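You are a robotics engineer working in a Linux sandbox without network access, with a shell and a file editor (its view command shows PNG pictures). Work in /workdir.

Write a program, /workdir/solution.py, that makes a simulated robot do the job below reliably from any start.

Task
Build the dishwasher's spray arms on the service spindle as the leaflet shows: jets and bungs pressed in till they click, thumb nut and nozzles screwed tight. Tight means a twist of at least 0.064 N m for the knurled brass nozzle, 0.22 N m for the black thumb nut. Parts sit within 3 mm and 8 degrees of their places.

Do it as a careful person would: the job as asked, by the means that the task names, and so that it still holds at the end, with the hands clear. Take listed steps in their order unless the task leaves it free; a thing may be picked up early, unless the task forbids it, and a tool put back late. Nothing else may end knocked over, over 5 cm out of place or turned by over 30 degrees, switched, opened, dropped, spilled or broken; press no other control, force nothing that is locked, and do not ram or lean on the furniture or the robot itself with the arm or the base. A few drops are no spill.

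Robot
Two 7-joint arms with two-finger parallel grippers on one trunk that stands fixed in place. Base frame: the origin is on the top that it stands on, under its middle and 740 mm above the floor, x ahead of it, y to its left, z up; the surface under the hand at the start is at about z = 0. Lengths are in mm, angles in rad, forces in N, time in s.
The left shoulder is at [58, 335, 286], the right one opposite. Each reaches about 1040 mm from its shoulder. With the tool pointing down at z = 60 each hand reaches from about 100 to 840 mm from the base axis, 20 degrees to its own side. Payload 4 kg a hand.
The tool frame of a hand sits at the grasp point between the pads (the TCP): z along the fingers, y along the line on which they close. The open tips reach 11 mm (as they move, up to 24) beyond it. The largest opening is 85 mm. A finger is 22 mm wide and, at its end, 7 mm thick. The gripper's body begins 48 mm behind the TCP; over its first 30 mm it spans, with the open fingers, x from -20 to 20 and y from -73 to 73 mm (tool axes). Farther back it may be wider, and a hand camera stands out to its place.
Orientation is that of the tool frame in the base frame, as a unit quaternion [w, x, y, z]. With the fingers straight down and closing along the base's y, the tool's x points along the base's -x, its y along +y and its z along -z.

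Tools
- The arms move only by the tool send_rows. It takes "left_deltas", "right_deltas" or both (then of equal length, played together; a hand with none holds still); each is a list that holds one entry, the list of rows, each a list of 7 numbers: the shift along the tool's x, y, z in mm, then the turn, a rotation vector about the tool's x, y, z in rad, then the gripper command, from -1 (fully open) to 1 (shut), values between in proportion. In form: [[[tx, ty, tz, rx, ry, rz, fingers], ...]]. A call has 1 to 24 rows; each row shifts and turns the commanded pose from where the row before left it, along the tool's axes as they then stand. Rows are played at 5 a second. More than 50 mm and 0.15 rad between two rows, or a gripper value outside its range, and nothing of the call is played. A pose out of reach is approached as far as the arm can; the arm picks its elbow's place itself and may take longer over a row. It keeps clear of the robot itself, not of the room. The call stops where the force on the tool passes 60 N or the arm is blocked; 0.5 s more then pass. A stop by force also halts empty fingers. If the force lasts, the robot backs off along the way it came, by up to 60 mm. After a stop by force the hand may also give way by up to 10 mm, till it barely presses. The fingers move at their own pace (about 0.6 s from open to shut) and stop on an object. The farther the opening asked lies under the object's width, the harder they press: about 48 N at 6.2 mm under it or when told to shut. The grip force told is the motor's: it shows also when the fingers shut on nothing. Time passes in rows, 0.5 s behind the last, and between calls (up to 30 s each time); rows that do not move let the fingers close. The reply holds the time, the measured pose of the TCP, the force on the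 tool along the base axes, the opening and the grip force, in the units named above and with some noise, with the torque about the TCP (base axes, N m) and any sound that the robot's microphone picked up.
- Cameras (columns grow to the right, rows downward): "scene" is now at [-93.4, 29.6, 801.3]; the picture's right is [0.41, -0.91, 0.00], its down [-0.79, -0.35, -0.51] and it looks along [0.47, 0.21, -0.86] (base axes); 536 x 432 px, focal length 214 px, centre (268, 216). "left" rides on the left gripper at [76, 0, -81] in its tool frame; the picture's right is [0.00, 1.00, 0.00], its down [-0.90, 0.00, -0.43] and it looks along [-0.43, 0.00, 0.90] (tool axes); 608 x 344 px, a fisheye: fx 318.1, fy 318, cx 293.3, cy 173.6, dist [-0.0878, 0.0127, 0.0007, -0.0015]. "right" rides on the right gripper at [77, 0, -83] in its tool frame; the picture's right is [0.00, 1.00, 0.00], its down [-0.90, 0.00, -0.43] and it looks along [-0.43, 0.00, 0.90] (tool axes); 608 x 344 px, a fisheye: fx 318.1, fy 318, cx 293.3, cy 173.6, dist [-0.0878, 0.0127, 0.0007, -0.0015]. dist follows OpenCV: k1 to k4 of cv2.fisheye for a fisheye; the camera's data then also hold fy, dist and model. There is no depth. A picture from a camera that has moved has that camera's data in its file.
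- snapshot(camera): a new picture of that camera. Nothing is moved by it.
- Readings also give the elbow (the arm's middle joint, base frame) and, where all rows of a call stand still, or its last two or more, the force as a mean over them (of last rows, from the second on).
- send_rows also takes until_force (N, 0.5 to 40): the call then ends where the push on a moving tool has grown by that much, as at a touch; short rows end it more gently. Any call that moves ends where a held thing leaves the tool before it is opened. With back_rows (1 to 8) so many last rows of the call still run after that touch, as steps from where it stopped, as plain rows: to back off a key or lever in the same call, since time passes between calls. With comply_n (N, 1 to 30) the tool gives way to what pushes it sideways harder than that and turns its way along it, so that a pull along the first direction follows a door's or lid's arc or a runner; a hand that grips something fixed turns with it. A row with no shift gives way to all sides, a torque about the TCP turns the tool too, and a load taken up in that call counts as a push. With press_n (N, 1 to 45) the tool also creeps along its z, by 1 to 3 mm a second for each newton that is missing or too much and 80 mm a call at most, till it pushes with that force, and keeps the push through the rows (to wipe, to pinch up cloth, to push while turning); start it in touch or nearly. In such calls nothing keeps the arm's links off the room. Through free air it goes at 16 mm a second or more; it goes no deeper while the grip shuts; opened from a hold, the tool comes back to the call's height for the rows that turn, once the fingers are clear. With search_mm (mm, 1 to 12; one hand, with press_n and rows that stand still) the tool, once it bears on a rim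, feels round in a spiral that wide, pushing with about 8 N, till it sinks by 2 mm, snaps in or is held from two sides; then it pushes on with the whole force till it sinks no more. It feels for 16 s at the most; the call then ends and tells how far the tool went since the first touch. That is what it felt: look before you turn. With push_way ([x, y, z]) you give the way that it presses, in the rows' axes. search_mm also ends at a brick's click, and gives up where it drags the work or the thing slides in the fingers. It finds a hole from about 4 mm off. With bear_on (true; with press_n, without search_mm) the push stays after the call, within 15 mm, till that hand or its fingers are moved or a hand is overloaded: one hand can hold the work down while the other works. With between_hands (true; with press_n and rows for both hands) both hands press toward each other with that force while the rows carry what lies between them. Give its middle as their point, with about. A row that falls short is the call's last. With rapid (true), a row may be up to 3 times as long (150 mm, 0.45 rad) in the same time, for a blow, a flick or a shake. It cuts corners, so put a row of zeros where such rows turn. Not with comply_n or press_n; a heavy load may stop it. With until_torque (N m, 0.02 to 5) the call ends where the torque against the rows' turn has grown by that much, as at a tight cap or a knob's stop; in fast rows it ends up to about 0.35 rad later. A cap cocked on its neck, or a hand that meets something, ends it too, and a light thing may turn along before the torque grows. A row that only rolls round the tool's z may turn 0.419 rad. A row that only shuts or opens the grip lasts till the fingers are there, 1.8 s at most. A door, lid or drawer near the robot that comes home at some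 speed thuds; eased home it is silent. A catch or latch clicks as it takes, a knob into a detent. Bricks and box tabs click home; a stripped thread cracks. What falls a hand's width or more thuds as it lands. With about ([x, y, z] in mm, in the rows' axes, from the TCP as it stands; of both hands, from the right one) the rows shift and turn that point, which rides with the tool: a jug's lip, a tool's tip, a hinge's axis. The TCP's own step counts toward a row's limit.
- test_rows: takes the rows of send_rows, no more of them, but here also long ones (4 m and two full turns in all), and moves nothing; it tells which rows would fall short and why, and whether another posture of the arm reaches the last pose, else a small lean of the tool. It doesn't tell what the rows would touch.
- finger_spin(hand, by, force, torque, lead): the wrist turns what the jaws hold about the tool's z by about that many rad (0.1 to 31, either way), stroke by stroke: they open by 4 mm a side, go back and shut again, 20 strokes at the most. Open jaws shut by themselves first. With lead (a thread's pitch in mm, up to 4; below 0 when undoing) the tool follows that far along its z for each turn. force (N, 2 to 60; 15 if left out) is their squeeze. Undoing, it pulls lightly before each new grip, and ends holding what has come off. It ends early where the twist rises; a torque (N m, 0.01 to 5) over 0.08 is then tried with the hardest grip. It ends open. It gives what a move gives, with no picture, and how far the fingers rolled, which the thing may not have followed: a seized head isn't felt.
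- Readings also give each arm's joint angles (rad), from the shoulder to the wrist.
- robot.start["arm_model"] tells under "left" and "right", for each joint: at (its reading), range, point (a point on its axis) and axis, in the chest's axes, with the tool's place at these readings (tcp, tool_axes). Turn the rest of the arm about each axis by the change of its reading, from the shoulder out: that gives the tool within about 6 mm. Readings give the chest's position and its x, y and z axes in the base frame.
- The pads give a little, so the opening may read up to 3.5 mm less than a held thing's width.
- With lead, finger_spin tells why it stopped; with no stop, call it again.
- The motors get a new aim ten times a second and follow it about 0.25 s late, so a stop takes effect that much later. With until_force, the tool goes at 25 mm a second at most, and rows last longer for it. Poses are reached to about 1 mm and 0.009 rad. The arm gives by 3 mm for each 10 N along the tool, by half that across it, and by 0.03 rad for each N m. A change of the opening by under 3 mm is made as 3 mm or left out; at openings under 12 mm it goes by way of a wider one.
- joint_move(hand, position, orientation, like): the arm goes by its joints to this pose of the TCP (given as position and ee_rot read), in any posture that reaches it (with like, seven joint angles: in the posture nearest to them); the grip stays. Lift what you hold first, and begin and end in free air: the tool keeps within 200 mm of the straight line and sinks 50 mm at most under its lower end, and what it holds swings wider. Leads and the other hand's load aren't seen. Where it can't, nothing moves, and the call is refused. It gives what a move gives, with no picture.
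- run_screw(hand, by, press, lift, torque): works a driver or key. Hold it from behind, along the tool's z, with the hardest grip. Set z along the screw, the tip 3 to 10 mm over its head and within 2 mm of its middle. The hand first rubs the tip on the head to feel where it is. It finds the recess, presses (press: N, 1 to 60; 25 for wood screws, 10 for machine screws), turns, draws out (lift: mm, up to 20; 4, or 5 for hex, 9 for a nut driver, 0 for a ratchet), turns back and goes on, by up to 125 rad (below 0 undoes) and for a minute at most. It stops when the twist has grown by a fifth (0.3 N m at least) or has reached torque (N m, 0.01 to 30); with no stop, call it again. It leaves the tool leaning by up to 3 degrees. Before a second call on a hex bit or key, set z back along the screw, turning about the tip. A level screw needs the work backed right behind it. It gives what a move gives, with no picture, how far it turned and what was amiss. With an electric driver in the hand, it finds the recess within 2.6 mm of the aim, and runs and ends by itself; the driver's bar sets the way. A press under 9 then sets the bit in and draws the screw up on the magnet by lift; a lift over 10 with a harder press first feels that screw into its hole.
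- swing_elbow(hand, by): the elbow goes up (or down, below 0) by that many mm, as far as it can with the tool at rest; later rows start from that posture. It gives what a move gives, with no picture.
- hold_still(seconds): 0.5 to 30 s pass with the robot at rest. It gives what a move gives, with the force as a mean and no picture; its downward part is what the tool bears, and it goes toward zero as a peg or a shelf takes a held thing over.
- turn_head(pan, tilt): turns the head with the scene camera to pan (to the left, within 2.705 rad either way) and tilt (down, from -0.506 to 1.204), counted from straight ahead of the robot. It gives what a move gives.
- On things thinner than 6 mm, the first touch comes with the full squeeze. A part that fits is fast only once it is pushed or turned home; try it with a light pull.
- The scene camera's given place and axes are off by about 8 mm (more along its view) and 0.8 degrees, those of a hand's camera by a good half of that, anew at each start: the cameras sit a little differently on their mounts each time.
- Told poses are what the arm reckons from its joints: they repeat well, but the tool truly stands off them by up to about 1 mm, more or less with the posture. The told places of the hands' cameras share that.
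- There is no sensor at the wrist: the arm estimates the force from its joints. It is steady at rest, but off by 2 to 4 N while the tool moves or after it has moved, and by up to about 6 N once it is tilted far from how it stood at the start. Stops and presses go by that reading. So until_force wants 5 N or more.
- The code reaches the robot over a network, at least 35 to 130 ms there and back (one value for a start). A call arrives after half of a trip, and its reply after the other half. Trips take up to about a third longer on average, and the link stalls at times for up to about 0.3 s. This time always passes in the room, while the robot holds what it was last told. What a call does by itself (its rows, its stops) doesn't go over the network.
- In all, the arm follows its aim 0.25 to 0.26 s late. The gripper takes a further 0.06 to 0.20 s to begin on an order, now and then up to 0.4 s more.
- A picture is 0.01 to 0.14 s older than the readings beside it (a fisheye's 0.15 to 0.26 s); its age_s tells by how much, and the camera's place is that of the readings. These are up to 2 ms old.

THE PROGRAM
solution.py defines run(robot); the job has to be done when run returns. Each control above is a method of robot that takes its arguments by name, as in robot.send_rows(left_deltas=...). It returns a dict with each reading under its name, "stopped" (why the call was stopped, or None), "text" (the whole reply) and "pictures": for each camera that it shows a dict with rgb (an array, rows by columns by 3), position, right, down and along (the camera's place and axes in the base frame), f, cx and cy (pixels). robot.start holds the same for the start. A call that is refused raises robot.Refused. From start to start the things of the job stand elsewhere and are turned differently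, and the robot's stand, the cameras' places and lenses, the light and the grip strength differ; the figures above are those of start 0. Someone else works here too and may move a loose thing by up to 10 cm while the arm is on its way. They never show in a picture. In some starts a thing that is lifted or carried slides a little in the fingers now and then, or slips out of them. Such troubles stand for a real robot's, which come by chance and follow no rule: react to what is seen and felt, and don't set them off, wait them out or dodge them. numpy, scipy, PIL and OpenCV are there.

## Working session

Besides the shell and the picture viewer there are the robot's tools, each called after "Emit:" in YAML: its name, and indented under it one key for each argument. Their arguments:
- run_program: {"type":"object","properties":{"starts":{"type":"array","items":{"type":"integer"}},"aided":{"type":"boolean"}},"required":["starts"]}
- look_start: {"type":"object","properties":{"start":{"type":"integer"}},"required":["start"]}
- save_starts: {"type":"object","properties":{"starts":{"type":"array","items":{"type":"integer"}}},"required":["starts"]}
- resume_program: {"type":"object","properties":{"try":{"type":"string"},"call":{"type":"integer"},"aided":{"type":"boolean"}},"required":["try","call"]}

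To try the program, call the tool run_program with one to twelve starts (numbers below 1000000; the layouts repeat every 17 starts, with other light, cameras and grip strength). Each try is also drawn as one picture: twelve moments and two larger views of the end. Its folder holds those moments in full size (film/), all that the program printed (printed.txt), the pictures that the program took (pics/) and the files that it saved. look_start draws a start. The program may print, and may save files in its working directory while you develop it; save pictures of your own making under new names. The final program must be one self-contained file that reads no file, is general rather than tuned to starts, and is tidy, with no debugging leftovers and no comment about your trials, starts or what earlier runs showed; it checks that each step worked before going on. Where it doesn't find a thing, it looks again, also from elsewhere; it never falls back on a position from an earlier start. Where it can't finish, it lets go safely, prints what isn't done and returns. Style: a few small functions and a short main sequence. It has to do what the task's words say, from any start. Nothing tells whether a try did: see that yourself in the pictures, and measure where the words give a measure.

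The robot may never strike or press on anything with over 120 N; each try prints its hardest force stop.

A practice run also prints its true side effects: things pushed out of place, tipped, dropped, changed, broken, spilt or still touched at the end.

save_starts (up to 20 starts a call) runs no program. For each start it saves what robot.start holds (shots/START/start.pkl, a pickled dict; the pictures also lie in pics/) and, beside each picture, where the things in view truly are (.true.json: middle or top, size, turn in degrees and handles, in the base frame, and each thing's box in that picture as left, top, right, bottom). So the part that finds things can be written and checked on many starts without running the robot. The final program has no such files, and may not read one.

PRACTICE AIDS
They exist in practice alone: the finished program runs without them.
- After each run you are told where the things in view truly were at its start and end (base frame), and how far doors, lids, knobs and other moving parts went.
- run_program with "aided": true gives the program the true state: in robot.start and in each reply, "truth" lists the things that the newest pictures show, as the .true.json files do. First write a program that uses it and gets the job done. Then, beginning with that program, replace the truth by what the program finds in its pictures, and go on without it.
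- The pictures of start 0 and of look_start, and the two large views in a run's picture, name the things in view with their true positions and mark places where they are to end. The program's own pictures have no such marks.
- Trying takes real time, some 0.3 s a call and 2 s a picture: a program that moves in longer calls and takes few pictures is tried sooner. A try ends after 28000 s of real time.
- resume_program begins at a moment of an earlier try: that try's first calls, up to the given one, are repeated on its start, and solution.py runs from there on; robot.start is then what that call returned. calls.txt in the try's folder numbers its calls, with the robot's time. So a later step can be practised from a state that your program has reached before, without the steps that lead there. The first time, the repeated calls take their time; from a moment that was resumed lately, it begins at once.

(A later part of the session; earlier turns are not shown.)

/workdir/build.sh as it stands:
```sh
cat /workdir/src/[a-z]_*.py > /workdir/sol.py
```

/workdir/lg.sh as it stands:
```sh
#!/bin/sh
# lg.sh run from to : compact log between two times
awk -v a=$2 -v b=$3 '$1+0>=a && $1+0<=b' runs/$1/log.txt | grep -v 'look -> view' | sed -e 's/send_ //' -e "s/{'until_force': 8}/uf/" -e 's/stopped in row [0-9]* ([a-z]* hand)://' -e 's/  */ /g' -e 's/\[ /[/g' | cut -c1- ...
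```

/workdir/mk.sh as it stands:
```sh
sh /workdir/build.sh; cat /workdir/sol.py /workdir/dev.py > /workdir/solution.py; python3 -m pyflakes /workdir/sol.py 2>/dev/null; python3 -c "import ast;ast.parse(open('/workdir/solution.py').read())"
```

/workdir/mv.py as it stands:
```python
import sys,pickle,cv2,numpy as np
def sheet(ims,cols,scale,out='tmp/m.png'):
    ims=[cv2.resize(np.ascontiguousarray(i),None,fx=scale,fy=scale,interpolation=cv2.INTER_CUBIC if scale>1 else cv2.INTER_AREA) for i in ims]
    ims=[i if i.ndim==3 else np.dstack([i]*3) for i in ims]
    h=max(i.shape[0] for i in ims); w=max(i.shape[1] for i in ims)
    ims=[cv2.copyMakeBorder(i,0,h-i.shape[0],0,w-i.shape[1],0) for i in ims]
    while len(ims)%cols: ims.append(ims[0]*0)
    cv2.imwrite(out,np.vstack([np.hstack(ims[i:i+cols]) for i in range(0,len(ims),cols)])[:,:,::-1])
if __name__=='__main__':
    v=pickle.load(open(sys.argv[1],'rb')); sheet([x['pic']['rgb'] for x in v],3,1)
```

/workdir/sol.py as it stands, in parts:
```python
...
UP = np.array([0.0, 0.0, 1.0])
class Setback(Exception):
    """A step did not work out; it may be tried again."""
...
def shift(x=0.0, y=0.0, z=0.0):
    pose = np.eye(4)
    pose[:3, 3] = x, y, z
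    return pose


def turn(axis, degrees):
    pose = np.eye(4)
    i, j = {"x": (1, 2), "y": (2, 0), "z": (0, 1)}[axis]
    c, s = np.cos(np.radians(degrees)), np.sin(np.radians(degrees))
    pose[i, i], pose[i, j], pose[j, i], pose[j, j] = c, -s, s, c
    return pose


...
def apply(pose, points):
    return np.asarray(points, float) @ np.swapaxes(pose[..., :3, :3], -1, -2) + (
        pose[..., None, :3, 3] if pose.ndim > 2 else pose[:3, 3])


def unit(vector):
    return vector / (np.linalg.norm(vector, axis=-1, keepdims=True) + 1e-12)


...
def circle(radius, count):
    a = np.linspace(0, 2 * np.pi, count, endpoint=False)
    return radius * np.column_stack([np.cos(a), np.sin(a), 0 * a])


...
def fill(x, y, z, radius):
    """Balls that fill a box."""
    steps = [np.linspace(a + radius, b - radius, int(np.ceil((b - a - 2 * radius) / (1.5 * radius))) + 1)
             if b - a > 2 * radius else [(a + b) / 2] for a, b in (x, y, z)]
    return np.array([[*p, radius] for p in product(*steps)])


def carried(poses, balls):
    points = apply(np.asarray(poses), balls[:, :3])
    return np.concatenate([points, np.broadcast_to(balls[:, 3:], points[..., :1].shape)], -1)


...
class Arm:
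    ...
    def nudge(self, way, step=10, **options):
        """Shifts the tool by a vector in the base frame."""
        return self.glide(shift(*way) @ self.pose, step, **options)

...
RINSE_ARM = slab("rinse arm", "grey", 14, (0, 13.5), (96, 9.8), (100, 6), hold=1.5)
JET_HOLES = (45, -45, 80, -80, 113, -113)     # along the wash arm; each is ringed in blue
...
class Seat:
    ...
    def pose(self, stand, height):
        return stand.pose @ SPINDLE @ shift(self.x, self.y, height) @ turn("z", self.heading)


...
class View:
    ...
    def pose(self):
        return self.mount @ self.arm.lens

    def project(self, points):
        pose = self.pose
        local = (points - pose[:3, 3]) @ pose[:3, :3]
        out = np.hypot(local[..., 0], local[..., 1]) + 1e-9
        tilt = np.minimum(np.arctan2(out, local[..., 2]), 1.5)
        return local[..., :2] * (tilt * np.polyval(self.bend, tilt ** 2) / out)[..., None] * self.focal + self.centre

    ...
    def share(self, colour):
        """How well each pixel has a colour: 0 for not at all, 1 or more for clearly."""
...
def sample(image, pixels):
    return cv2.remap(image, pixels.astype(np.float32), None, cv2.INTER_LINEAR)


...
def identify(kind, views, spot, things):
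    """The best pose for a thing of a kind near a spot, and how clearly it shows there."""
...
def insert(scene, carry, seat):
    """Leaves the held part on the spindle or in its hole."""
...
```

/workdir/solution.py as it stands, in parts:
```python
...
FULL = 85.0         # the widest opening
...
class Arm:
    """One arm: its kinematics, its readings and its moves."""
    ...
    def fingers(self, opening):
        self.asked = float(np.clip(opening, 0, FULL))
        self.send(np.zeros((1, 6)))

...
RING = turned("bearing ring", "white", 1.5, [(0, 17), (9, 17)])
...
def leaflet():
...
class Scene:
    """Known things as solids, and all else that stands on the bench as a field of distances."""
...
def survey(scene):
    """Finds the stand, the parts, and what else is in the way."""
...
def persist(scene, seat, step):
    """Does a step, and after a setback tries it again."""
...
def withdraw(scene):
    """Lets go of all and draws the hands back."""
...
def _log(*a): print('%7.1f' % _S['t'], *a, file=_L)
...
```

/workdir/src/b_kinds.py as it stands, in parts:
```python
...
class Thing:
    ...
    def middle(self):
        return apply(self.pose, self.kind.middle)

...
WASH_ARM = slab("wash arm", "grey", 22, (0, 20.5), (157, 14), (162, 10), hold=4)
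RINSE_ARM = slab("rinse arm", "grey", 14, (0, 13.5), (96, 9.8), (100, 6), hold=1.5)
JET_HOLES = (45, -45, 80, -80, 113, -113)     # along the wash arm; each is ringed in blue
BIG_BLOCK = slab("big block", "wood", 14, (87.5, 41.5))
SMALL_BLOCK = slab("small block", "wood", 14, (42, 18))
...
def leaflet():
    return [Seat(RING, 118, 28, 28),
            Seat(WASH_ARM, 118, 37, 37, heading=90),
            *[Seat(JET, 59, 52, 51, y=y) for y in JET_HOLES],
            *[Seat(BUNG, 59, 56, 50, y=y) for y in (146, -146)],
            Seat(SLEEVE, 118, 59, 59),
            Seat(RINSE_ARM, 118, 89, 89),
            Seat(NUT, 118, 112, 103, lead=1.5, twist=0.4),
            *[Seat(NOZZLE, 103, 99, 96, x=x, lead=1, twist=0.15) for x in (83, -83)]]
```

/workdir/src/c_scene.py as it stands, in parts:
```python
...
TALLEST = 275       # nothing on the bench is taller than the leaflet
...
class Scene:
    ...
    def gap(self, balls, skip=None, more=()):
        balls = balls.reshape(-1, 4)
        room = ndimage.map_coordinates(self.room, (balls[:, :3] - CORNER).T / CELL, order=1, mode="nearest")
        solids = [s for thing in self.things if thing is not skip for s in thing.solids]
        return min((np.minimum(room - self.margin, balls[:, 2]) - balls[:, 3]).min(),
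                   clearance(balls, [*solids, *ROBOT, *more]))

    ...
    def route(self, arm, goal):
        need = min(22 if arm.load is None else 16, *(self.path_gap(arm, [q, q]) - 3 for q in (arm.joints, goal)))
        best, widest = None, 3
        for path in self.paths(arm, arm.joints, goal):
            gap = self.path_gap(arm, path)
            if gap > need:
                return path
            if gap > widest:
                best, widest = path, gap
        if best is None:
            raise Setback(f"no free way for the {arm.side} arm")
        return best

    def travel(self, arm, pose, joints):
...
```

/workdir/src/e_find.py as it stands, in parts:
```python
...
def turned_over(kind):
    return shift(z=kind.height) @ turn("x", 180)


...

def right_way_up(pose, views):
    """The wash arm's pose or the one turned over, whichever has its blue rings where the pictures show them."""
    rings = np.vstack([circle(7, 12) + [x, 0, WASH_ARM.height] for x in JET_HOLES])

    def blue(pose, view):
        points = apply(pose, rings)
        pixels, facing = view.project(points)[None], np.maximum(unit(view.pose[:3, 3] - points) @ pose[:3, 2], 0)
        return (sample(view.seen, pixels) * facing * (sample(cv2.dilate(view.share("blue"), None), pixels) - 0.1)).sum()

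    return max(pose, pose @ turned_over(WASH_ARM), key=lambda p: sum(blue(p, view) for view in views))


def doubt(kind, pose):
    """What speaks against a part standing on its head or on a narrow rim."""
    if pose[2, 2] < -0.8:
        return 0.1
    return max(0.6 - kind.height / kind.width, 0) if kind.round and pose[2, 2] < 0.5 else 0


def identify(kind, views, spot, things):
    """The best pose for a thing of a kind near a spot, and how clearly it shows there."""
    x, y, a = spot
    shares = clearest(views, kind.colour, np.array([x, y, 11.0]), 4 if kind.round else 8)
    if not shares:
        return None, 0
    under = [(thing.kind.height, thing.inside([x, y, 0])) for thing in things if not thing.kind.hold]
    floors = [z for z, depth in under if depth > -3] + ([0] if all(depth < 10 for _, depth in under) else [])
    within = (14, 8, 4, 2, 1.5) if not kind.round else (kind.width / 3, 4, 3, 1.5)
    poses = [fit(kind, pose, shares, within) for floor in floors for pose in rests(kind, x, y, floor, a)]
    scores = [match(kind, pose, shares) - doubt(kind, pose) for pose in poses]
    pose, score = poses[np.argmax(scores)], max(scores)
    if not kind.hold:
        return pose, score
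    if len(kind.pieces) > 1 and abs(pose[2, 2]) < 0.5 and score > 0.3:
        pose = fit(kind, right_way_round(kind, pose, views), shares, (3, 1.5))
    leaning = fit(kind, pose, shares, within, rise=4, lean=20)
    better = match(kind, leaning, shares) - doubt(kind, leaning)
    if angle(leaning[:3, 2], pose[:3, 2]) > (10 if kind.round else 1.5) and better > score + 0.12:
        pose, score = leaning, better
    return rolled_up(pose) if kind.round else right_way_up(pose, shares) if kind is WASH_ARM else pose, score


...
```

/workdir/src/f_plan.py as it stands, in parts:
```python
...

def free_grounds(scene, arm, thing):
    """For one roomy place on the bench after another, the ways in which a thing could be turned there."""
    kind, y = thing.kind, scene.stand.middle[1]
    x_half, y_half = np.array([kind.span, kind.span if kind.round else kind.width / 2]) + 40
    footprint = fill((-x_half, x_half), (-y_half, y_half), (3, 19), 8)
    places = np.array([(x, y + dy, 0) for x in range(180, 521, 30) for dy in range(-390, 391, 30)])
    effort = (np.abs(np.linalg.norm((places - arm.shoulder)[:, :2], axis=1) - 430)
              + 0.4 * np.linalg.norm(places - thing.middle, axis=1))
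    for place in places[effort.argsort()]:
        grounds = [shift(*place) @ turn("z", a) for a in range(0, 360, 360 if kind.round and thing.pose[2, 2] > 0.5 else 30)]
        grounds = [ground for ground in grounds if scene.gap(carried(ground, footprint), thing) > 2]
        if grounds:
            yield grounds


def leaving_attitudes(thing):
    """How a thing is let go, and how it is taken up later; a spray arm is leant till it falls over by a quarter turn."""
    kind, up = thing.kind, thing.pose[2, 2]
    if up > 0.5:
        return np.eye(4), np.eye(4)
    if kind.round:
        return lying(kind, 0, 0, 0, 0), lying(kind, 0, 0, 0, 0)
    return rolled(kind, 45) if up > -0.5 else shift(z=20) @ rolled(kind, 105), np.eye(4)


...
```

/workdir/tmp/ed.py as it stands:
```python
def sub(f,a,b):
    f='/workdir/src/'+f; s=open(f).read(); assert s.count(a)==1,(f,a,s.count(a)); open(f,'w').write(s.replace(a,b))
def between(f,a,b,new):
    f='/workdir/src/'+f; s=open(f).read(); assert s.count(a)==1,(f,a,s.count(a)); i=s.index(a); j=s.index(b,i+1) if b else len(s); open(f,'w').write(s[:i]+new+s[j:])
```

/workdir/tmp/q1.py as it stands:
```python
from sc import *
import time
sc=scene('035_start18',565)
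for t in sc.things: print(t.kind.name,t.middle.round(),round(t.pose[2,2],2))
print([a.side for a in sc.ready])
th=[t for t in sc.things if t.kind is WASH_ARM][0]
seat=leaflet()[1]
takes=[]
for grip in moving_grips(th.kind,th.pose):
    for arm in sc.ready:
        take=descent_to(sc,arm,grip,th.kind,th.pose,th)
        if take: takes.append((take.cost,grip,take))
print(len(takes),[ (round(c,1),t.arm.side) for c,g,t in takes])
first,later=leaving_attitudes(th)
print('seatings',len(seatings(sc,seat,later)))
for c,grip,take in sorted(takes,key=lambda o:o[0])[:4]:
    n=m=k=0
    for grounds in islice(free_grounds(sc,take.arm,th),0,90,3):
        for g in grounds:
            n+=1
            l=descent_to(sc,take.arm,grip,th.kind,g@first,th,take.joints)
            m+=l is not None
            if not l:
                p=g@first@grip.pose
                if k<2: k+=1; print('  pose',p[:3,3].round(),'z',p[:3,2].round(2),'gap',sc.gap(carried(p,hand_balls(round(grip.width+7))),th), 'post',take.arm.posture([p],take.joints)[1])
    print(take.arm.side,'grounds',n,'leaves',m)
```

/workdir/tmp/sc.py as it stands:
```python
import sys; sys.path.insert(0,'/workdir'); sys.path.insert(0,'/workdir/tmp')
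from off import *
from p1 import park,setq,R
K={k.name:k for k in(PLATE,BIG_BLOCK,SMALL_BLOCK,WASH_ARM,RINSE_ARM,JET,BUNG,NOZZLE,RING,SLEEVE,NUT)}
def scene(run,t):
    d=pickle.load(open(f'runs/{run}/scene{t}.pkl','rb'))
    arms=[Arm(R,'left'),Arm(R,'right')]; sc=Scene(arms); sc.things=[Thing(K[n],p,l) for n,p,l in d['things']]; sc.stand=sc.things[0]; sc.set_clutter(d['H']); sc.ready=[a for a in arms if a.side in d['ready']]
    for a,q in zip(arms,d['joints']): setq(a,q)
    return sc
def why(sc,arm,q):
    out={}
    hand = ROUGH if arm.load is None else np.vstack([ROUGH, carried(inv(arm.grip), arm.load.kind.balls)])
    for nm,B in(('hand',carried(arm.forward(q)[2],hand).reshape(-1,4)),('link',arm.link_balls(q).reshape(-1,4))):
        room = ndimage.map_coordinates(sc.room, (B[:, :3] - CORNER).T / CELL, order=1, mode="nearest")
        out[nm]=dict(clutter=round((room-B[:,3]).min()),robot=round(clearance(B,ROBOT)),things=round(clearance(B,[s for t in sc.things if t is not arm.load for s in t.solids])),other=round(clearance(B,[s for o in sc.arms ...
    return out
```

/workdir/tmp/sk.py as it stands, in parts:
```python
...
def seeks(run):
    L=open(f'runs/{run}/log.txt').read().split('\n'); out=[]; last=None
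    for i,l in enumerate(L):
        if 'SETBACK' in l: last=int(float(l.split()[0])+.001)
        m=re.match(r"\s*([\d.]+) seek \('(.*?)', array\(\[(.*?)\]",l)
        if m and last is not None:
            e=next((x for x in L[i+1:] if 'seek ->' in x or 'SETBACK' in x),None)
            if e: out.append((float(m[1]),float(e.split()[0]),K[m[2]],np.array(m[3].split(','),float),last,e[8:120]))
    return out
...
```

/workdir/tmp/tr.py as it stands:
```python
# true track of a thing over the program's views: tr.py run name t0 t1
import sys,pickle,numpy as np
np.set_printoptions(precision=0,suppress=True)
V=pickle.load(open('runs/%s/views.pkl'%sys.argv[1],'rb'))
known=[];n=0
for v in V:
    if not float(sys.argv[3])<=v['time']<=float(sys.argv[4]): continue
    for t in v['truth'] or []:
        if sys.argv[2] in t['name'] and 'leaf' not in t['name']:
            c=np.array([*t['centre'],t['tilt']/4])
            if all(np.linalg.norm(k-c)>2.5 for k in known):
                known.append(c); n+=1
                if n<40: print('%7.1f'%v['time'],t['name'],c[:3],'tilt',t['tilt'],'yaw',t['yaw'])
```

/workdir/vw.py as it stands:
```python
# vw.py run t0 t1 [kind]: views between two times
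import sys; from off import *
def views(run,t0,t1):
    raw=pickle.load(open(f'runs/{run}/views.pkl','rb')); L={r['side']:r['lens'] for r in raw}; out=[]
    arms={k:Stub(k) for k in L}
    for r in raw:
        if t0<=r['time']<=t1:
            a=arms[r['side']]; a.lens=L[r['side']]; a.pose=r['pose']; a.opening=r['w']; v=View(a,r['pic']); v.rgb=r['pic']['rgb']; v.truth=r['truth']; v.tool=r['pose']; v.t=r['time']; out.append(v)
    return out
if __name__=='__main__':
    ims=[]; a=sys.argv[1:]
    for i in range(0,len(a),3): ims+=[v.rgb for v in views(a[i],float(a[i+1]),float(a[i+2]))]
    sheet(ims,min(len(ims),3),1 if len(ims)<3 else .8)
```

```bash
cd /workdir; python3 tmp/q1.py
```

```text
stand [407. 170.   4.] 1.0
big block [339. 426.   7.] 1.0
small block [455. -55.   7.] 1.0
rinse arm [ 312. -192.    7.] 1.0
jet [295. 332.   8.] -0.0
jet [272. 544.   8.] -0.0
jet [302. 235.   8.] 0.0
jet [ 480. -160.    8.] 0.0
jet [ 180. -100.    8.] 0.0
jet [480. 560.   8.] 0.0
bung [189. 376.  11.] 1.0
bung [384. 547.  11.] 1.0
nozzle [ 387. -223.    9.] -0.0
nozzle [423. -27.   9.] -0.0
spacer sleeve [279. 107.  15.] 1.0
thumb nut [318. -41.   9.] 1.0
bearing ring [390. 170.  33.] 1.0
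wash arm [128. 138.   9.] -1.0
['left', 'right']
10 [(np.float64(0.3), 'right'), (np.float64(0.3), 'right'), (np.float64(1.0), 'right'), (np.float64(1.0), 'right'), (np.float64(1.0), 'right'), (np.float64(1.0), 'right'), (np.float64(1.6), 'right'), (np.float64(1.6), 'right'), (np.float64(1.6), 'right'), (np.float64(1.6), 'right')]
seatings 22
right grounds 0 leaves 0
right grounds 0 leaves 0
right grounds 0 leaves 0
right grounds 0 leaves 0
```

```bash
cd /workdir; sed -n 1,60p off.py | cut -c1-220; cat tmp/ed.py; python3 tmp/tr.py 035_start23 "rinse arm" 3000 4700;  python3 tmp/tr.py 035_start21 "rinse arm" 0 4700; grep -n "HARNESS\|SETBACK\|seek ->" runs/035_start21/log.txt | cut -c1-150 | grep -A8 "drops rinse"
```

```text
# offline helpers
import os; os.system('sh /workdir/build.sh')
from sol import *
import pickle,glob,time
from mv import sheet
np.set_printoptions(precision=2,suppress=True,linewidth=170)
class Stub:
    def __init__(s,side): s.side=side; s.lens=np.eye(4)
def load(f):
    raw=pickle.load(open(f,'rb')); arms={k:Stub(k) for k in('left','right')}; V=[]; T={}
    for r in raw:
        a=arms[r['side']]; a.pose=r['pose']; a.opening=r['w']; v=View(a,r['pic']); v.rgb=r['pic']['rgb']; V.append(v)
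        v.tag=r.get('tag'); v.t=r.get('t'); v.truth=r['truth']
        for t in r['truth'] or []: T[(t['name'],*t['centre'])]=t
    return V,arms,list(T.values())
def draw(v,things,im=None,s=1):
    im=cv2.resize(v.rgb if im is None else im,None,fx=s,fy=s,interpolation=cv2.INTER_CUBIC).copy()
    for k,p in things:
        _,px,w=outline(v,k,p)
        for (u,x),d in zip(px,w):
            cv2.circle(im,(int(((u+.5)*s-.5)*16),int(((x+.5)*s-.5)*16)),8,(255,0,255),-1,cv2.LINE_AA,4)
    return im
def crop(v,things,pt,r=40,s=4,im=None):
    big=draw(v,things,im,s); u,w=((v.project(np.array([pt],float))[0]+.5)*s).astype(int); big=cv2.copyMakeBorder(big,*[r*s*3]*4,0)
    u=np.clip(u,-r*s,big.shape[1]-7*r*s); w=np.clip(w,-r*s,big.shape[0]-7*r*s)
    return big[w+2*r*s:w+4*r*s,u+2*r*s:u+4*r*s]
def cmp(th,T):
    c=[t for t in T if th.kind.name in t['name']]
    m=th.middle; tilt=angle(th.pose[:3,2],UP); hd=heading(-th.pose[:3,2]) if th.kind.round else heading(th.pose[:3,0])
    s='%-14s %s tilt %3.0f hd %4.0f'%(th.kind.name,m.round(1),tilt,hd)
    if c:
        t=min(c,key=lambda t:np.linalg.norm(t['centre']-m)); s+='  err %s tilt %d yaw %d'%((m-t['centre']).round(1),t['tilt'],t['yaw'])
    return s
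STARTS=(17,18,20,21,23,26,28,32)
def sub(f,a,b):
    f='/workdir/src/'+f; s=open(f).read(); assert s.count(a)==1,(f,a,s.count(a)); open(f,'w').write(s.replace(a,b))
def between(f,a,b,new):
    f='/workdir/src/'+f; s=open(f).read(); assert s.count(a)==1,(f,a,s.count(a)); i=s.index(a); j=s.index(b,i+1) if b else len(s); open(f,'w').write(s[:i]+new+s[j:])
 3011.1 steel rinse arm [300. 311.   7.] tilt 0 yaw -92.0
 3087.7 steel rinse arm [427. 544.  42.] tilt 102 yaw -36.0
 3117.5 steel rinse arm [434. 539.  14.] tilt 174 yaw -49.0
   15.8 steel rinse arm [ 221. -163.    7.] tilt 0 yaw -83.0
 1365.9 steel rinse arm [292.  31.  39.] tilt 161 yaw -15.0
 1411.9 steel rinse arm [390.  70.  96.] tilt 180 yaw 0.0
927: 1360.1 HARNESS drops rinse arm [383.8  53.8 148.2]
929: 1361.1 !! SETBACK the rinse arm slipped
939: 1372.7 seek -> rinse arm [290.3  31.6  37.3] tilt 20 hd -15.5 score 0.83 TRUE err [-1.7  0.6 -1.7] tilt 161 yaw -15 (1.3s)
982: 1424.1 HARNESS drops thumb nut [358.1  31.4 151.9]
984: 1425.1 !! SETBACK the thumb nut slipped
1031: 1524.0 seek -> thumb nut [ 239.4 -150.7    9. ] tilt 0 hd 151.1 score 0.87 TRUE err [-0.6  0.3 -0. ] tilt 0 yaw 7 (5.2s)
1084: 1785.4 HARNESS drops nozzle [415.2 119.  129.3]
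1086: 1786.3 !! SETBACK the nozzle slipped
1096: 1805.6 seek -> nozzle [499.5 118.2   9.4] tilt 90 hd 130.4 score 0.85 TRUE err [186.5 152.2  -0.6] tilt 90 yaw -137 (0.5s)
```

```bash
cd /workdir; cat > tmp/q2.py <<'E'
import sys; sys.path.insert(0,'/workdir')
from vw import *
ims=[]
def flat(v,t,s=3):
    P=shift(*t['centre'])@turn('z',t['yaw']); g=np.stack(np.meshgrid(np.arange(-110,110,1/s),np.arange(-25,25,1/s),[7]),-1)[:,:,0]
    return cv2.remap(v.rgb,v.project(apply(P,g)).astype(np.float32),None,cv2.INTER_CUBIC)
for run,t0,t1 in (('035_start23',3117,3156),('035_start23',3040,3075),('035_start23',10,52),('035_start21',1365,1385),('035_start21',10,60),('033_start46',10,60),('033_start51',10,60)):
    c=[]
    for v in views(run,t0,t1):
        for t in v.truth or []:
            if 'rinse' in t['name']: c.append((np.linalg.norm(v.pose[:3,3]-t['centre']),v,t))
        if not v.truth:
            import re
            l=[x for x in open(f'runs/{run}/log.txt') if x.startswith('      rinse arm')][0]; n=[float(x) for x in re.findall(r'-?\d+\.?\d*',l)]
            t=dict(centre=np.array(n[:3]),yaw=n[-1]); 
            if sample(v.seen,v.project(t['centre'][None,None]))[0,0]: c.append((np.linalg.norm(v.pose[:3,3]-t['centre']),v,t))
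    c.sort(key=lambda x:x[0])
    for d,v,t in (c*2)[:2]:
        im=flat(v,t); cv2.putText(im,'%s %d d%d'%(run,v.t,d),(2,12),0,.45,(255,255,0)); ims.append(im)
sheet(ims,2,1)
E
python3 tmp/q2.py
```

```text
(no output)
```

View /workdir/tmp/m.png

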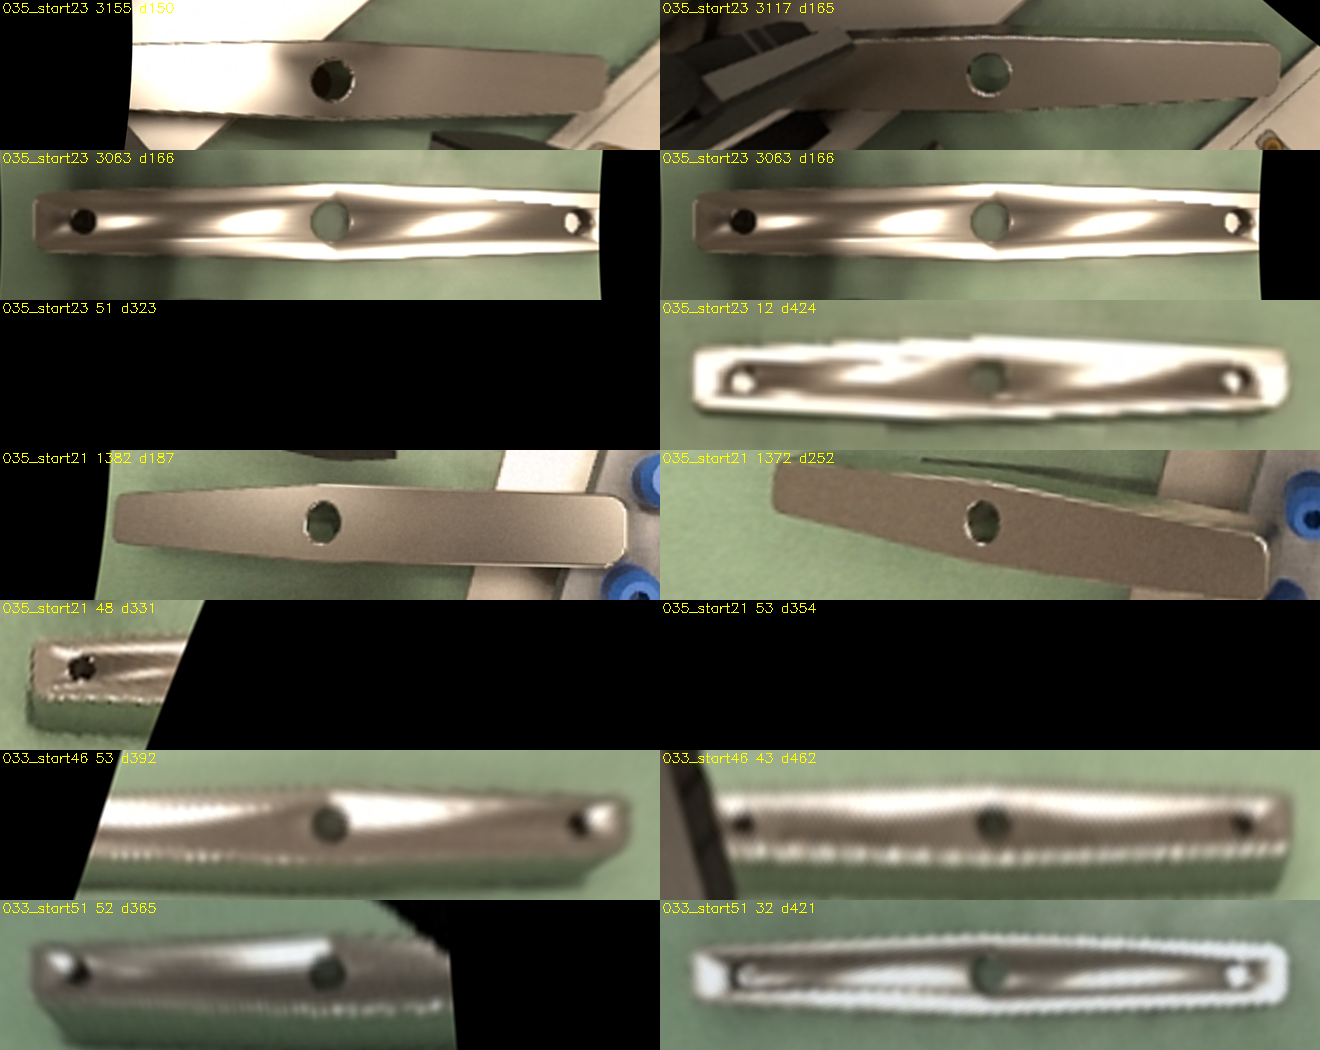

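```bash
cd /workdir; cat > tmp/q3.py <<'E'
import sys,re,os; sys.path.insert(0,'/workdir')
from vw import *
def rough(v,P):
    out=[]
    for x in (83,-83):
        pts=apply(P,np.vstack([circle(r,12)+[x,0,14] for r in (1.5,3,4.5,6)])); px=v.project(pts)[None]
        if sample(v.seen,px).min()>.99:
            L=np.log(sample(v.light,px)+.05); out.append((round(float(L.std()),2),int(np.linalg.norm(v.pose[:3,3]-pts[0])),round(float(unit(v.pose[:3,3]-pts[0])@P[:3,2]),1)))
    return out
for run in sorted(os.listdir('runs')):
    if run[:3] not in('033','026','035'): continue
    l=[x for x in open(f'runs/{run}/log.txt') if x.startswith('      rinse arm')]
    if not l: continue
    n=[float(x) for x in re.findall(r'-?\d+\.?\d*',l[0])]
    P=shift(n[0],n[1],0)@turn('z',n[-1]); t1=[float(x.split()[0]) for x in open(f'runs/{run}/log.txt') if 'survey ->' in x][0]
    r=sorted(o[0] for v in views(run,0,t1) for o in rough(v,P) if o[2]>.5)
    print(run,len(r),'min %.2f med %.2f mean %.2f'%(r[0],np.median(r),np.mean(r)))
for run,t0,t1 in (('035_start23',3117,3156),('035_start21',1365,1385)):
    V=views(run,t0,t1); t=[t for t in V[0].truth if 'rinse' in t['name']][0]
    P,s=identify(RINSE_ARM,V,(*t['centre'][:2],t['yaw']),[]); print(s,P[:3,2],[rough(v,P) for v in V])
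E
python3 tmp/q3.py
```

```text
026_start36 15 min 0.22 med 0.37 mean 0.38
026_start39 14 min 0.10 med 0.30 mean 0.29
026_start41 9 min 0.22 med 0.34 mean 0.33
026_start42 10 min 0.19 med 0.27 mean 0.29
026_start43 8 min 0.22 med 0.33 mean 0.38
026_start44 15 min 0.16 med 0.28 mean 0.30
026_start45 16 min 0.10 med 0.37 mean 0.35
033_start46 14 min 0.11 med 0.33 mean 0.34
033_start47 13 min 0.27 med 0.39 mean 0.38
033_start48 15 min 0.18 med 0.32 mean 0.33
033_start50 13 min 0.21 med 0.30 mean 0.33
033_start51 15 min 0.18 med 0.29 mean 0.30
033_start55 16 min 0.11 med 0.19 mean 0.22
033_start57 11 min 0.26 med 0.35 mean 0.39
033_start66 11 min 0.26 med 0.34 mean 0.35
035_start18 11 min 0.22 med 0.34 mean 0.32
035_start20 13 min 0.18 med 0.35 mean 0.35
035_start21 15 min 0.13 med 0.30 mean 0.28
035_start23 10 min 0.23 med 0.35 mean 0.36
0.4417286244208819 [ 0. -0.  1.] [[(0.01, 168, 0.9)], [(0.02, 374, 0.8), (0.0, 302, 1.0)], [(0.01, 308, 1.0), (0.2, 323, 0.9)], [(0.02, 197, 0.7)]]
0.6554028229025204 [-0.34 -0.03  0.94] [[(0.04, 268, 0.6), (0.03, 395, 0.4)], [(0.08, 205, 0.9), (0.01, 306, 0.6)], [(0.07, 145, 1.0), (0.02, 242, 0.6)]]
```

```bash
cd /workdir; cat > tmp/q4.py <<'E'
import sys,re,os; sys.path.insert(0,'/workdir')
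from vw import *
def rough(v,P):
    out=[]
    for x in JET_HOLES:
        pts=apply(P,np.vstack([circle(r,12)+[x,0,22] for r in (1.5,3,4.5,6)])); px=v.project(pts)[None]
        if sample(v.seen,px).min()>.99:
            L=np.log(sample(v.light,px)+.05); out.append((round(float(L.std()),2),int(np.linalg.norm(v.pose[:3,3]-pts[0])),round(float(unit(v.pose[:3,3]-pts[0])@P[:3,2]),1)))
    return out
for run in sorted(os.listdir('runs')):
    if run[:3] not in('033','035'): continue
    l=[x for x in open(f'runs/{run}/log.txt') if x.startswith('      wash arm')]
    if not l: continue
    n=[float(x) for x in re.findall(r'-?\d+\.?\d*',l[0])]
    P=shift(n[0],n[1],0)@turn('z',n[-1]); t1=[float(x.split()[0]) for x in open(f'runs/{run}/log.txt') if 'survey ->' in x][0]
    r=sorted(o[0] for v in views(run,0,t1) for o in rough(v,P) if o[2]>.5)
    print(run,len(r),'min %.2f med %.2f mean %.2f'%(r[0],np.median(r),np.mean(r)))
V=views('035_start18',290,570); P=shift(128,138,0)@turn('z',-88)
print([[o[0] for o in rough(v,P)] for v in V])
E
python3 tmp/q4.py
```

```text
033_start46 55 min 0.14 med 0.38 mean 0.39
033_start47 60 min 0.19 med 0.42 mean 0.43
033_start48 73 min 0.13 med 0.35 mean 0.36
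033_start50 63 min 0.11 med 0.45 mean 0.43
033_start51 61 min 0.10 med 0.32 mean 0.35
033_start55 48 min 0.07 med 0.23 mean 0.26
033_start57 25 min 0.14 med 0.38 mean 0.39
033_start66 62 min 0.12 med 0.39 mean 0.41
035_start18 61 min 0.14 med 0.37 mean 0.37
035_start20 51 min 0.12 med 0.36 mean 0.38
035_start21 46 min 0.08 med 0.32 mean 0.34
035_start23 25 min 0.17 med 0.34 mean 0.34
[[0.01, 0.01, 0.01, 0.03, 0.01], [0.02, 0.03, 0.01, 0.03, 0.02, 0.03], [0.02, 0.03, 0.02, 0.03, 0.02, 0.03], [0.03, 0.06, 0.01, 0.06, 0.01, 0.05], [0.01, 0.01, 0.02], [0.02, 0.03, 0.02, 0.04, 0.03], [0.03, 0.05, 0.03, 0.05, 0.02, 0.04], [0.02, 0.03, 0.01, 0.04, 0.01, 0.03], [0.02, 0.01, 0.01, 0.01], [0.02, 0.02, 0.01, 0.03, 0.01, 0.03], [0.03, 0.04, 0.02, 0.03, 0.04], [0.02, 0.02, 0.01, 0.03, 0.01, 0.03], [0.01, 0.01, 0.01, 0.01], [0.01, 0.03, 0.01, 0.03, 0.01, 0.04], [0.03, 0.04, 0.02, 0.03, 0.04], [0.02, 0.03, 0.01, 0.04, 0.01, 0.04], [0.02, 0.02, 0.01, 0.01, 0.02, 0.01], [0.01, 0.02, 0.01, 0.03, 0.01]]
```

```bash
cd /workdir; cat > tmp/e1.py <<'E'
from ed import *
between('e_find.py','def right_way_up(','def doubt(','''def right_way_up(kind, pose, views):
    """A spray arm's pose or the one turned over, whichever has the holes of its top where the pictures show them."""
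    hole = np.vstack([circle(radius, 12) for radius in (1.5, 3, 4.5, 6)])

    def shown(pose, view, x):
        points = apply(pose, hole + [x, 0, kind.height])
        pixels, facing = view.project(points)[None], max(unit(view.pose[:3, 3] - points[0]) @ pose[:3, 2], 0)
        marks = np.log(sample(view.light, pixels) + 0.05).std() + sample(view.share("blue"), pixels).mean()
        return sample(view.seen, pixels).min() * facing * (marks - 0.12)

    holes = JET_HOLES if kind is WASH_ARM else NOZZLE_HOLES
    return max(pose, pose @ turned_over(kind), key=lambda p: sum(shown(p, view, x) for view in views for x in holes))


''')
sub('e_find.py',"right_way_up(pose, shares) if kind is WASH_ARM else pose, score","right_way_up(kind, pose, shares), score")
sub('b_kinds.py',"JET_HOLES = (45, -45, 80, -80, 113, -113)     # along the wash arm; each is ringed in blue\n","JET_HOLES, BUNG_HOLES, NOZZLE_HOLES = (45, -45, 80, -80, 113, -113), (146, -146), (83, -83)     # along the arms\n")
sub('b_kinds.py',"for y in (146, -146)]","for y in BUNG_HOLES]")
sub('b_kinds.py',"for x in (83, -83)]]","for x in NOZZLE_HOLES]]")
between('f_plan.py','def free_grounds(','def leaving_attitudes(','''def free_grounds(scene, arm, thing):
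    """For one free place on the bench after another, the ways in which a thing could be turned there; roomy ones first."""
    kind, y = thing.kind, scene.stand.middle[1]
    places = np.array([(x, y + dy, 0) for x in range(180 if kind.round else 120, 521, 30) for dy in range(-390, 391, 30)])
    effort = (np.abs(np.linalg.norm((places - arm.shoulder)[:, :2], axis=1) - 430)
              + 0.4 * np.linalg.norm(places - thing.middle, axis=1))
    headings = range(0, 360, 360 if kind.round and thing.pose[2, 2] > 0.5 else 30)
    for x_spare, y_spare in (40, 40), (10, 25):
        x_half, y_half = kind.span + x_spare, (kind.span if kind.round else kind.width / 2) + y_spare
        footprint = fill((-x_half, x_half), (-y_half, y_half), (3, 19), 8)
        for place in places[effort.argsort()]:
            grounds = [shift(*place) @ turn("z", a) for a in headings]
            grounds = [ground for ground in grounds if scene.gap(carried(ground, footprint), thing) > 2]
            if grounds:
                yield grounds


''')
sub('c_scene.py','''        if best is None:
            raise Setback(f"no free way for the {arm.side} arm")
''','''        if best is None:
            arm.nudge(UP * 50 * (arm.pose[2, 3] < TALLEST), 25)
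            raise Setback(f"no free way for the {arm.side} arm")
''')
E
python3 tmp/e1.py; time python3 tmp/q1.py | tail -22; cat tmp/sk.py | head -40
```

```text
bung [384. 547.  11.] 1.0
nozzle [ 387. -223.    9.] -0.0
nozzle [423. -27.   9.] -0.0
spacer sleeve [279. 107.  15.] 1.0
thumb nut [318. -41.   9.] 1.0
bearing ring [390. 170.  33.] 1.0
wash arm [128. 138.   9.] -1.0
['left', 'right']
10 [(np.float64(0.3), 'right'), (np.float64(0.3), 'right'), (np.float64(1.0), 'right'), (np.float64(1.0), 'right'), (np.float64(1.0), 'right'), (np.float64(1.0), 'right'), (np.float64(1.6), 'right'), (np.float64(1.6), 'right'), (np.float64(1.6), 'right'), (np.float64(1.6), 'right')]
seatings 22
  pose [ 219. -100.   48.] z [ 0.97  0.   -0.26] gap -22.079687923455737 post 1.304931562748833
  pose [ 261. -100.   48.] z [-0.97  0.   -0.26] gap -14.957223462785088 post 0.40859731646401193
right grounds 2 leaves 0
  pose [ 219. -100.   48.] z [ 0.97  0.   -0.26] gap -30.294298548904464 post 1.3049315627488332
  pose [ 261. -100.   48.] z [-0.97  0.   -0.26] gap -14.957223462785088 post 0.40859731646401193
right grounds 2 leaves 0
  pose [219. -80.  48.] z [ 0.97  0.   -0.26] gap -40.11668066895288 post 0.922476923189576
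  pose [ 261. -120.   48.] z [-0.97  0.   -0.26] gap -14.944359778203946 post 0.367331199558556
right grounds 2 leaves 0
  pose [ 219. -120.   48.] z [ 0.97  0.   -0.26] gap -22.079687923455733 post 1.6717293660411312
  pose [261. -80.  48.] z [-0.97  0.   -0.26] gap -6.601528165728638 post 0.4019884345748113
right grounds 2 leaves 0
# replay the first looks of the seeks of a run: tmp/sk.py RUN [max]
import sys,re; sys.path.insert(0,'/workdir'); sys.path.insert(0,'/workdir/tmp')
from vw import *
from sc import K,scene
def seeks(run):
    L=open(f'runs/{run}/log.txt').read().split('\n'); out=[]; last=None
    for i,l in enumerate(L):
        if 'SETBACK' in l: last=int(float(l.split()[0])+.001)
        m=re.match(r"\s*([\d.]+) seek \('(.*?)', array\(\[(.*?)\]",l)
        if m and last is not None:
            e=next((x for x in L[i+1:] if 'seek ->' in x or 'SETBACK' in x),None)
            if e: out.append((float(m[1]),float(e.split()[0]),K[m[2]],np.array(m[3].split(','),float),last,e[8:120]))
    return out
def load_scene(run,t,kind,near):
    for tt in (t,t-1,t+1):
        if os.path.exists(f'runs/{run}/scene{tt}.pkl'): sc=scene(run,tt)
    c=[x for x in sc.things if x.kind is kind]
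    if c:
        x=min(c,key=lambda x:np.linalg.norm(x.middle-near))
        if np.linalg.norm(x.middle-near)<30: sc.things.remove(x)
    return sc
if __name__=='__main__':
  for run in sys.argv[2:]:
    for t0,t1,kind,near,ts,res in seeks(run)[:int(sys.argv[1])]:
        sc=load_scene(run,ts,kind,near); V=views(run,t0,t1+.1)
        for v in V: v.hide(sc.fixtures+lookalikes(sc,kind))
        print(run,t0,res)
        for i in range(0,len(V),2):
            for th in detect(kind,2,V[i:i+2],sc.things,partial(in_work_area,sc,V[i].pose[:3,3],260)):
                print('      look',i//2,th.middle.round(1),'up',th.pose[:3,2].round(2),'x',th.pose[:3,0].round(2),'score %.2f'%th.score)
real	0m20.350s
user	0m20.434s
sys	0m0.114s
```

```bash
cd /workdir; grep -n -B4 -A3 "SETBACK" runs/033_start50/log.txt | head -14 | cut -c1-200; grep -n "SETBACK" runs/033_start50/log.txt | head -3;  awk '$0 ~ /^ *(9[0-9]|1[0-9][0-9])[ :]/' runs/033_start50/calls.txt | head -3; head -3 runs/033_start50/calls.txt
```

```text
150-  244.2    #109 send_ r  [266.4 171.8  26.2] F [ 1.  -0.8  1. ] w 39.3 g19 
151-  245.2    #110 send_ r  [266.4 171.8  26.2] F [ 0.1 -0.3 -0.8] w 39.3 g43 
152-  246.4    #111 send_ r  [266.5 171.3  38.2] F [ 0.3  0.7 -1.6] w 39.3 g44 
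153-  247.9    #112 send_ r  [266.1 171.5 125.5] F [ 1.5 -1.9 -0.6] w 0.0 g32 stopped in row 4 (right hand): the held thing left the tool; the commanded pose is now the measured one
154:  247.9 !! SETBACK the wash arm slipped
155-  249.1    #113 send_ r  [266.2 171.6 137.3] F [ 2.4 -2.3 -0.1] w 0.0 g32 
156-  250.2    #114 send_ r  [266.  171.4 179.1] F [ 0.  0. -1.] w 0.0 g32 
157-  250.2 seek ('wash arm', array([268.7, 131.5, 110.5]))
--
173-  278.5 take [344.3 122.4  34.3]
174-  285.2    #127 joint r  [344.4 121.8 176.7] F [ 1.5 -0.8  0.1] w 84.8 g0 
175-  286.6    #128 send_ r  [344.4 122.9  79.7] F [-0.5 -0.9 -0.5] w 54.9 g0 
176-  286.6 look -> view 27 (0.0s)
177:  286.6 !! SETBACK the wash arm is no longer there
154:  247.9 !! SETBACK the wash arm slipped
177:  286.6 !! SETBACK the wash arm is no longer there
272:  519.8 !! SETBACK a wash arm is not to be found
90 209.3 s send_rows
91 211.1 s send_rows
92 212.5 s joint_move
1 0.9 s send_rows
2 1.7 s send_rows
3 5.8 s joint_move
```

```bash
cd /workdir; sh mk.sh; cat >> solution.py <<'E'

def _part(robot):
    scene = Scene([Arm(robot, "left"), Arm(robot, "right")])
    for a in scene.arms: a.fingers(FULL)
    survey(scene)
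    _log('lost', [t.kind.name for t in scene.lost])
    scene.lost = [t for t in scene.lost if t.kind is WASH_ARM]
    scene.things = [t for t in scene.things if t.kind is not RING]
    try: persist(scene, leaflet()[1], fit_part)
    except Setback as e: print('Stopped', e)
    withdraw(scene)
_run = _part
E
```

```text
(no output)
```

Emit:
resume_program:
  try: "033_start50"
  call: 114
  aided: true

```text
start 50: the program ran to its end; ended at 485 s after 108 calls; force stops 0; side effects: none; picture: runs/036_start50/film.png
truly, at the start (base frame, mm): bearing ring middle [558.0, -79.0, 5.0], turned -143.0 degrees; grey wash arm middle [268.0, 130.0, 11.0], turned -87.0 degrees; spacer sleeve middle [201.0, -127.0, 15.0], turned -120.0 degrees; steel rinse arm middle [357.0, -162.0, 7.0], turned -76.0 degrees; blue jet middle [267.0, 332.0, 8.0], turned -107.0 degrees; blue jet middle [274.0, -64.0, 8.0], turned -74.0 degrees; blue jet middle [126.0, 166.0, 8.0], turned -43.0 degrees; blue jet middle [474.0, 402.0, 8.0], turned -38.0 degrees; blue jet middle [157.0, 374.0, 8.0], turned 174.0 degrees; blue jet middle [403.0, 258.0, 16.0], turned -47.0 degrees; red bung middle [218.0, 464.0, 11.0], turned -147.0 degrees; red bung middle [321.0, 491.0, 11.0], turned 39.0 degrees; knurled brass nozzle middle [387.0, 67.0, 18.0], turned 149.0 degrees; knurled brass nozzle middle [361.0, 18.0, 18.0], turned 130.0 degrees; black thumb nut middle [504.0, 28.0, 9.0], turned 127.0 degrees; spray arm leaflet middle [658.0, 181.0, 133.0], turned -92.0 degrees
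truly, at the end (base frame, mm): bearing ring middle [390.0, 171.0, 33.0], turned 27.0 degrees; grey wash arm middle [390.0, 170.0, 48.0], turned -90.0 degrees; spacer sleeve middle [201.0, -127.0, 15.0], turned -120.0 degrees; steel rinse arm middle [357.0, -162.0, 7.0], turned -76.0 degrees; blue jet middle [267.0, 332.0, 8.0], turned -107.0 degrees; blue jet middle [274.0, -64.0, 8.0], turned -74.0 degrees; blue jet middle [126.0, 166.0, 8.0], turned -43.0 degrees; blue jet middle [474.0, 402.0, 8.0], turned -38.0 degrees; blue jet middle [157.0, 374.0, 8.0], turned 174.0 degrees; blue jet middle [181.0, 86.0, 8.0], turned 90.0 degrees; red bung middle [218.0, 464.0, 11.0], turned -147.0 degrees; red bung middle [321.0, 491.0, 11.0], turned 39.0 degrees; knurled brass nozzle middle [447.0, -153.0, 10.0], turned 120.0 degrees; knurled brass nozzle middle [509.0, -218.0, 9.0], turned 120.0 degrees; black thumb nut middle [504.0, 28.0, 9.0], turned 127.0 degrees; orange beaker middle [262.0, -825.0, 40.0], turned 0.0 degrees
428 setback: the wash arm slipped
time 484, cpu 25
```

```bash
cd /workdir; sh mk.sh; grep "wash arm\|lost" runs/036_start50/log.txt | cut -c1-200;  ./lg.sh 036_start50 330 440 170 | grep -v joint | head -50; python3 tmp/tr.py 036_start50 "wash arm" 0 999
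```

```text
      wash arm [234.3 131.4  20.6] tilt 90 hd -83.3
  348.9 lost ['spacer sleeve']
  348.9 fit_part ('wash arm', 0, 0)
  348.9 plan_moving -> wash arm [234.3 131.4  20.6] tilt 90 hd -83.3 by right tilt 0/45 grip 0.0 cost 0.1/3.3 spare 14/14 to [139.9  62.2  45.2] (3.0s)
  370.0 close_look -> wash arm [234.4 131.4  20.6] tilt 90 hd -83.3 moved [ 0.1 -0.   0. ] TRUE err [-0.6  0.4 -0.4] tilt 90 yaw -83 (0.1s)
  392.2 seek ('wash arm', array([120. ,  50.7,  22.3]))
  410.3 seek -> wash arm [126.5  54.2  10.9] tilt 0 hd -59.8 score 0.84 TRUE err [ 0.5  0.2 -0.1] tilt 0 yaw -60 (1.6s)
  410.3 plan_building -> wash arm [126.5  54.2  10.9] tilt 0 hd -59.8 by right tilt 0/0 grip 0.7 cost 2.0/0.9 spare 7/14 to [390.7 130.7  63.3] (0.4s)
  419.2 close_look -> wash arm [126.2  54.4  10.8] tilt 0 hd -60.0 moved [-0.3  0.1 -0.1] TRUE err [ 0.2  0.4 -0.2] tilt 0 yaw -60 (0.0s)
  428.2 !! SETBACK the wash arm slipped
  431.0 seek ('wash arm', array([125.6,  54.1,  52.5]))
  442.4 seek -> wash arm [126.5  53.2  11. ] tilt 0 hd -59.3 score 0.87 TRUE err [ 0.5  1.2 -0. ] tilt 0 yaw -59 (1.6s)
  442.4 fit_part ('wash arm', 0, 0)
  442.4 plan_building -> wash arm [126.5  53.2  11. ] tilt 0 hd -59.3 by right tilt 0/0 grip 0.7 cost 1.7/0.9 spare 7/14 to [390.7 130.7  63.3] (0.3s)
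  451.4 close_look -> wash arm [126.2  53.3  10.9] tilt 0 hd -59.4 moved [-0.3  0.1 -0.1] TRUE err [ 0.2  1.3 -0.1] tilt 0 yaw -59 (0.0s)
  460.1 insert ('wash arm', 0, 0, array([390.7, 130.7,  63.3]))
 348.9 survey -> 
 348.9 lost ['spacer sleeve']
 348.9 fit_part ('wash arm', 0, 0)
 348.9 plan_building -> None (0.0s)
 348.9 plan_moving -> wash arm [234.3 131.4 20.6] tilt 90 hd -83.3 by right tilt 0/45 grip 0.0 cost 0.1/3.3 spare 14/14 to [139.9 62.2 45.2] (3.0s)
 348.9 take [234.3 131.4 53. ]
 370.0 #45 r [234.2 131. 98. ] F [0.7 -1.1 0.9] w 36.4 g0 
 370.0 close_look -> wash arm [234.4 131.4 20.6] tilt 90 hd -83.3 moved [0.1 -0. 0. ] TRUE err [-0.6 0.4 -0.4] tilt 90 yaw -83 (0.1s)
 371.5 #47 r [234.5 131.1 81.1] F [0.9 -1.2 -1.7] w 36.4 g0 
 373.7 #48 r uf [234.6 131.1 53.3] F [1.9 -0.5 -0.4] w 36.4 g0 
 374.8 #49 r [234.7 131.2 53.2] F [2.4 -0.6 0.1] w 22.0 g19 
 375.8 #50 r [234.7 131.2 53.2] F [2.3 -0.6 0.1] w 22.0 g44 
 376.8 #51 r [234.5 131.2 65.4] F [-0.4 -1.1 -2.4] w 22.0 g44 
 377.8 #52 r [234.7 131.6 99.7] F [0.8 -1.6 -2. ] w 22.0 g44 
 377.8 put_down [139.9 62.2 45.2]
 384.8 #57 r [140.2 62.2 63.2] F [0.1 -2. 1.2] w 22.0 g44 
 386.4 #58 r uf [139.8 61.9 45.2] F [0.1 -0.6 2.9] w 22.0 g44 
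 387.4 #59 r [139.9 61.9 45.1] F [0.4 -0.7 2.7] w 36.8 g0 
 389.4 #60 r [155.3 71.3 63.8] F [0.9 -1.2 2.3] w 36.8 g0 
 390.6 #61 r [154.8 70.9 75.5] F [-0.8 0. 2.7] w 36.4 g0 
 392.2 #62 r [154.5 71.5 171.9] F [-0.5 -2.4 1.9] w 36.4 g0 
 392.2 seek ('wash arm', array([120. , 50.7, 22.3]))
 403.1 #64 r [100.8 166.5 211.8] F [0.9 0.2 -0.3] w 84.8 g0 
 410.3 #67 r [161.2 66.3 188.3] F [0.8 0.9 2.1] w 84.8 g0 
 410.3 seek -> wash arm [126.5 54.2 10.9] tilt 0 hd -59.8 score 0.84 TRUE err [0.5 0.2 -0.1] tilt 0 yaw -60 (1.6s)
 410.3 plan_building -> wash arm [126.5 54.2 10.9] tilt 0 hd -59.8 by right tilt 0/0 grip 0.7 cost 2.0/0.9 spare 7/14 to [390.7 130.7 63.3] (0.4s)
 410.3 take [146.6 19.7 26.3]
 419.2 #70 r [146.8 19.7 70.5] F [-0.6 0.5 1.3] w 48.0 g0 
 419.2 close_look -> wash arm [126.2 54.4 10.8] tilt 0 hd -60.0 moved [-0.3 0.1 -0.1] TRUE err [0.2 0.4 -0.2] tilt 0 yaw -60 (0.0s)
 420.7 #72 r [147. 20.4 54.8] F [1.5 -0.8 -0.6] w 48.0 g0 
 422.9 #73 r uf [145.5 19.5 25.7] F [0.9 -2. -1. ] w 48.0 g0 
 423.9 #74 r [145.7 19.5 25.7] F [1.2 -2.7 -0.6] w 39.6 g3 
 425.0 #75 r [145.6 19.5 25.8] F [1.1 -2.6 -0.8] w 39.6 g19 
 426.0 #76 r [145.6 19.5 25.8] F [0.8 -2.6 -0.2] w 39.6 g43 
 427.0 #77 r [145.3 19.3 38.4] F [1.7 -0.8 -1.6] w 39.6 g43 
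 428.2 #78 r [145.8 19.4 67.4] F [1.3 -1.1 -0.3] w 0.0 g22 the held thing left the tool; the commanded pose is now the measured one
 428.2 !! SETBACK the wash arm slipped
 429.5 #79 r [145.5 19.5 79.8] F [1.5 -1.1 -0.2] w 0.0 g36 
 431.0 #80 r [144.7 19.7 179. ] F [0.8 -1.6 1.3] w 0.0 g36 
 431.0 seek ('wash arm', array([125.6, 54.1, 52.5]))
 434.7 #82 r [108. 171.1 211.3] F [1.3 -0.6 -1.1] w 85.2 g0 
  269.7 grey wash arm [235. 131.  21.] tilt 90 yaw -83.0
  403.1 grey wash arm [126.  54.  11.] tilt 0 yaw -60.0
```

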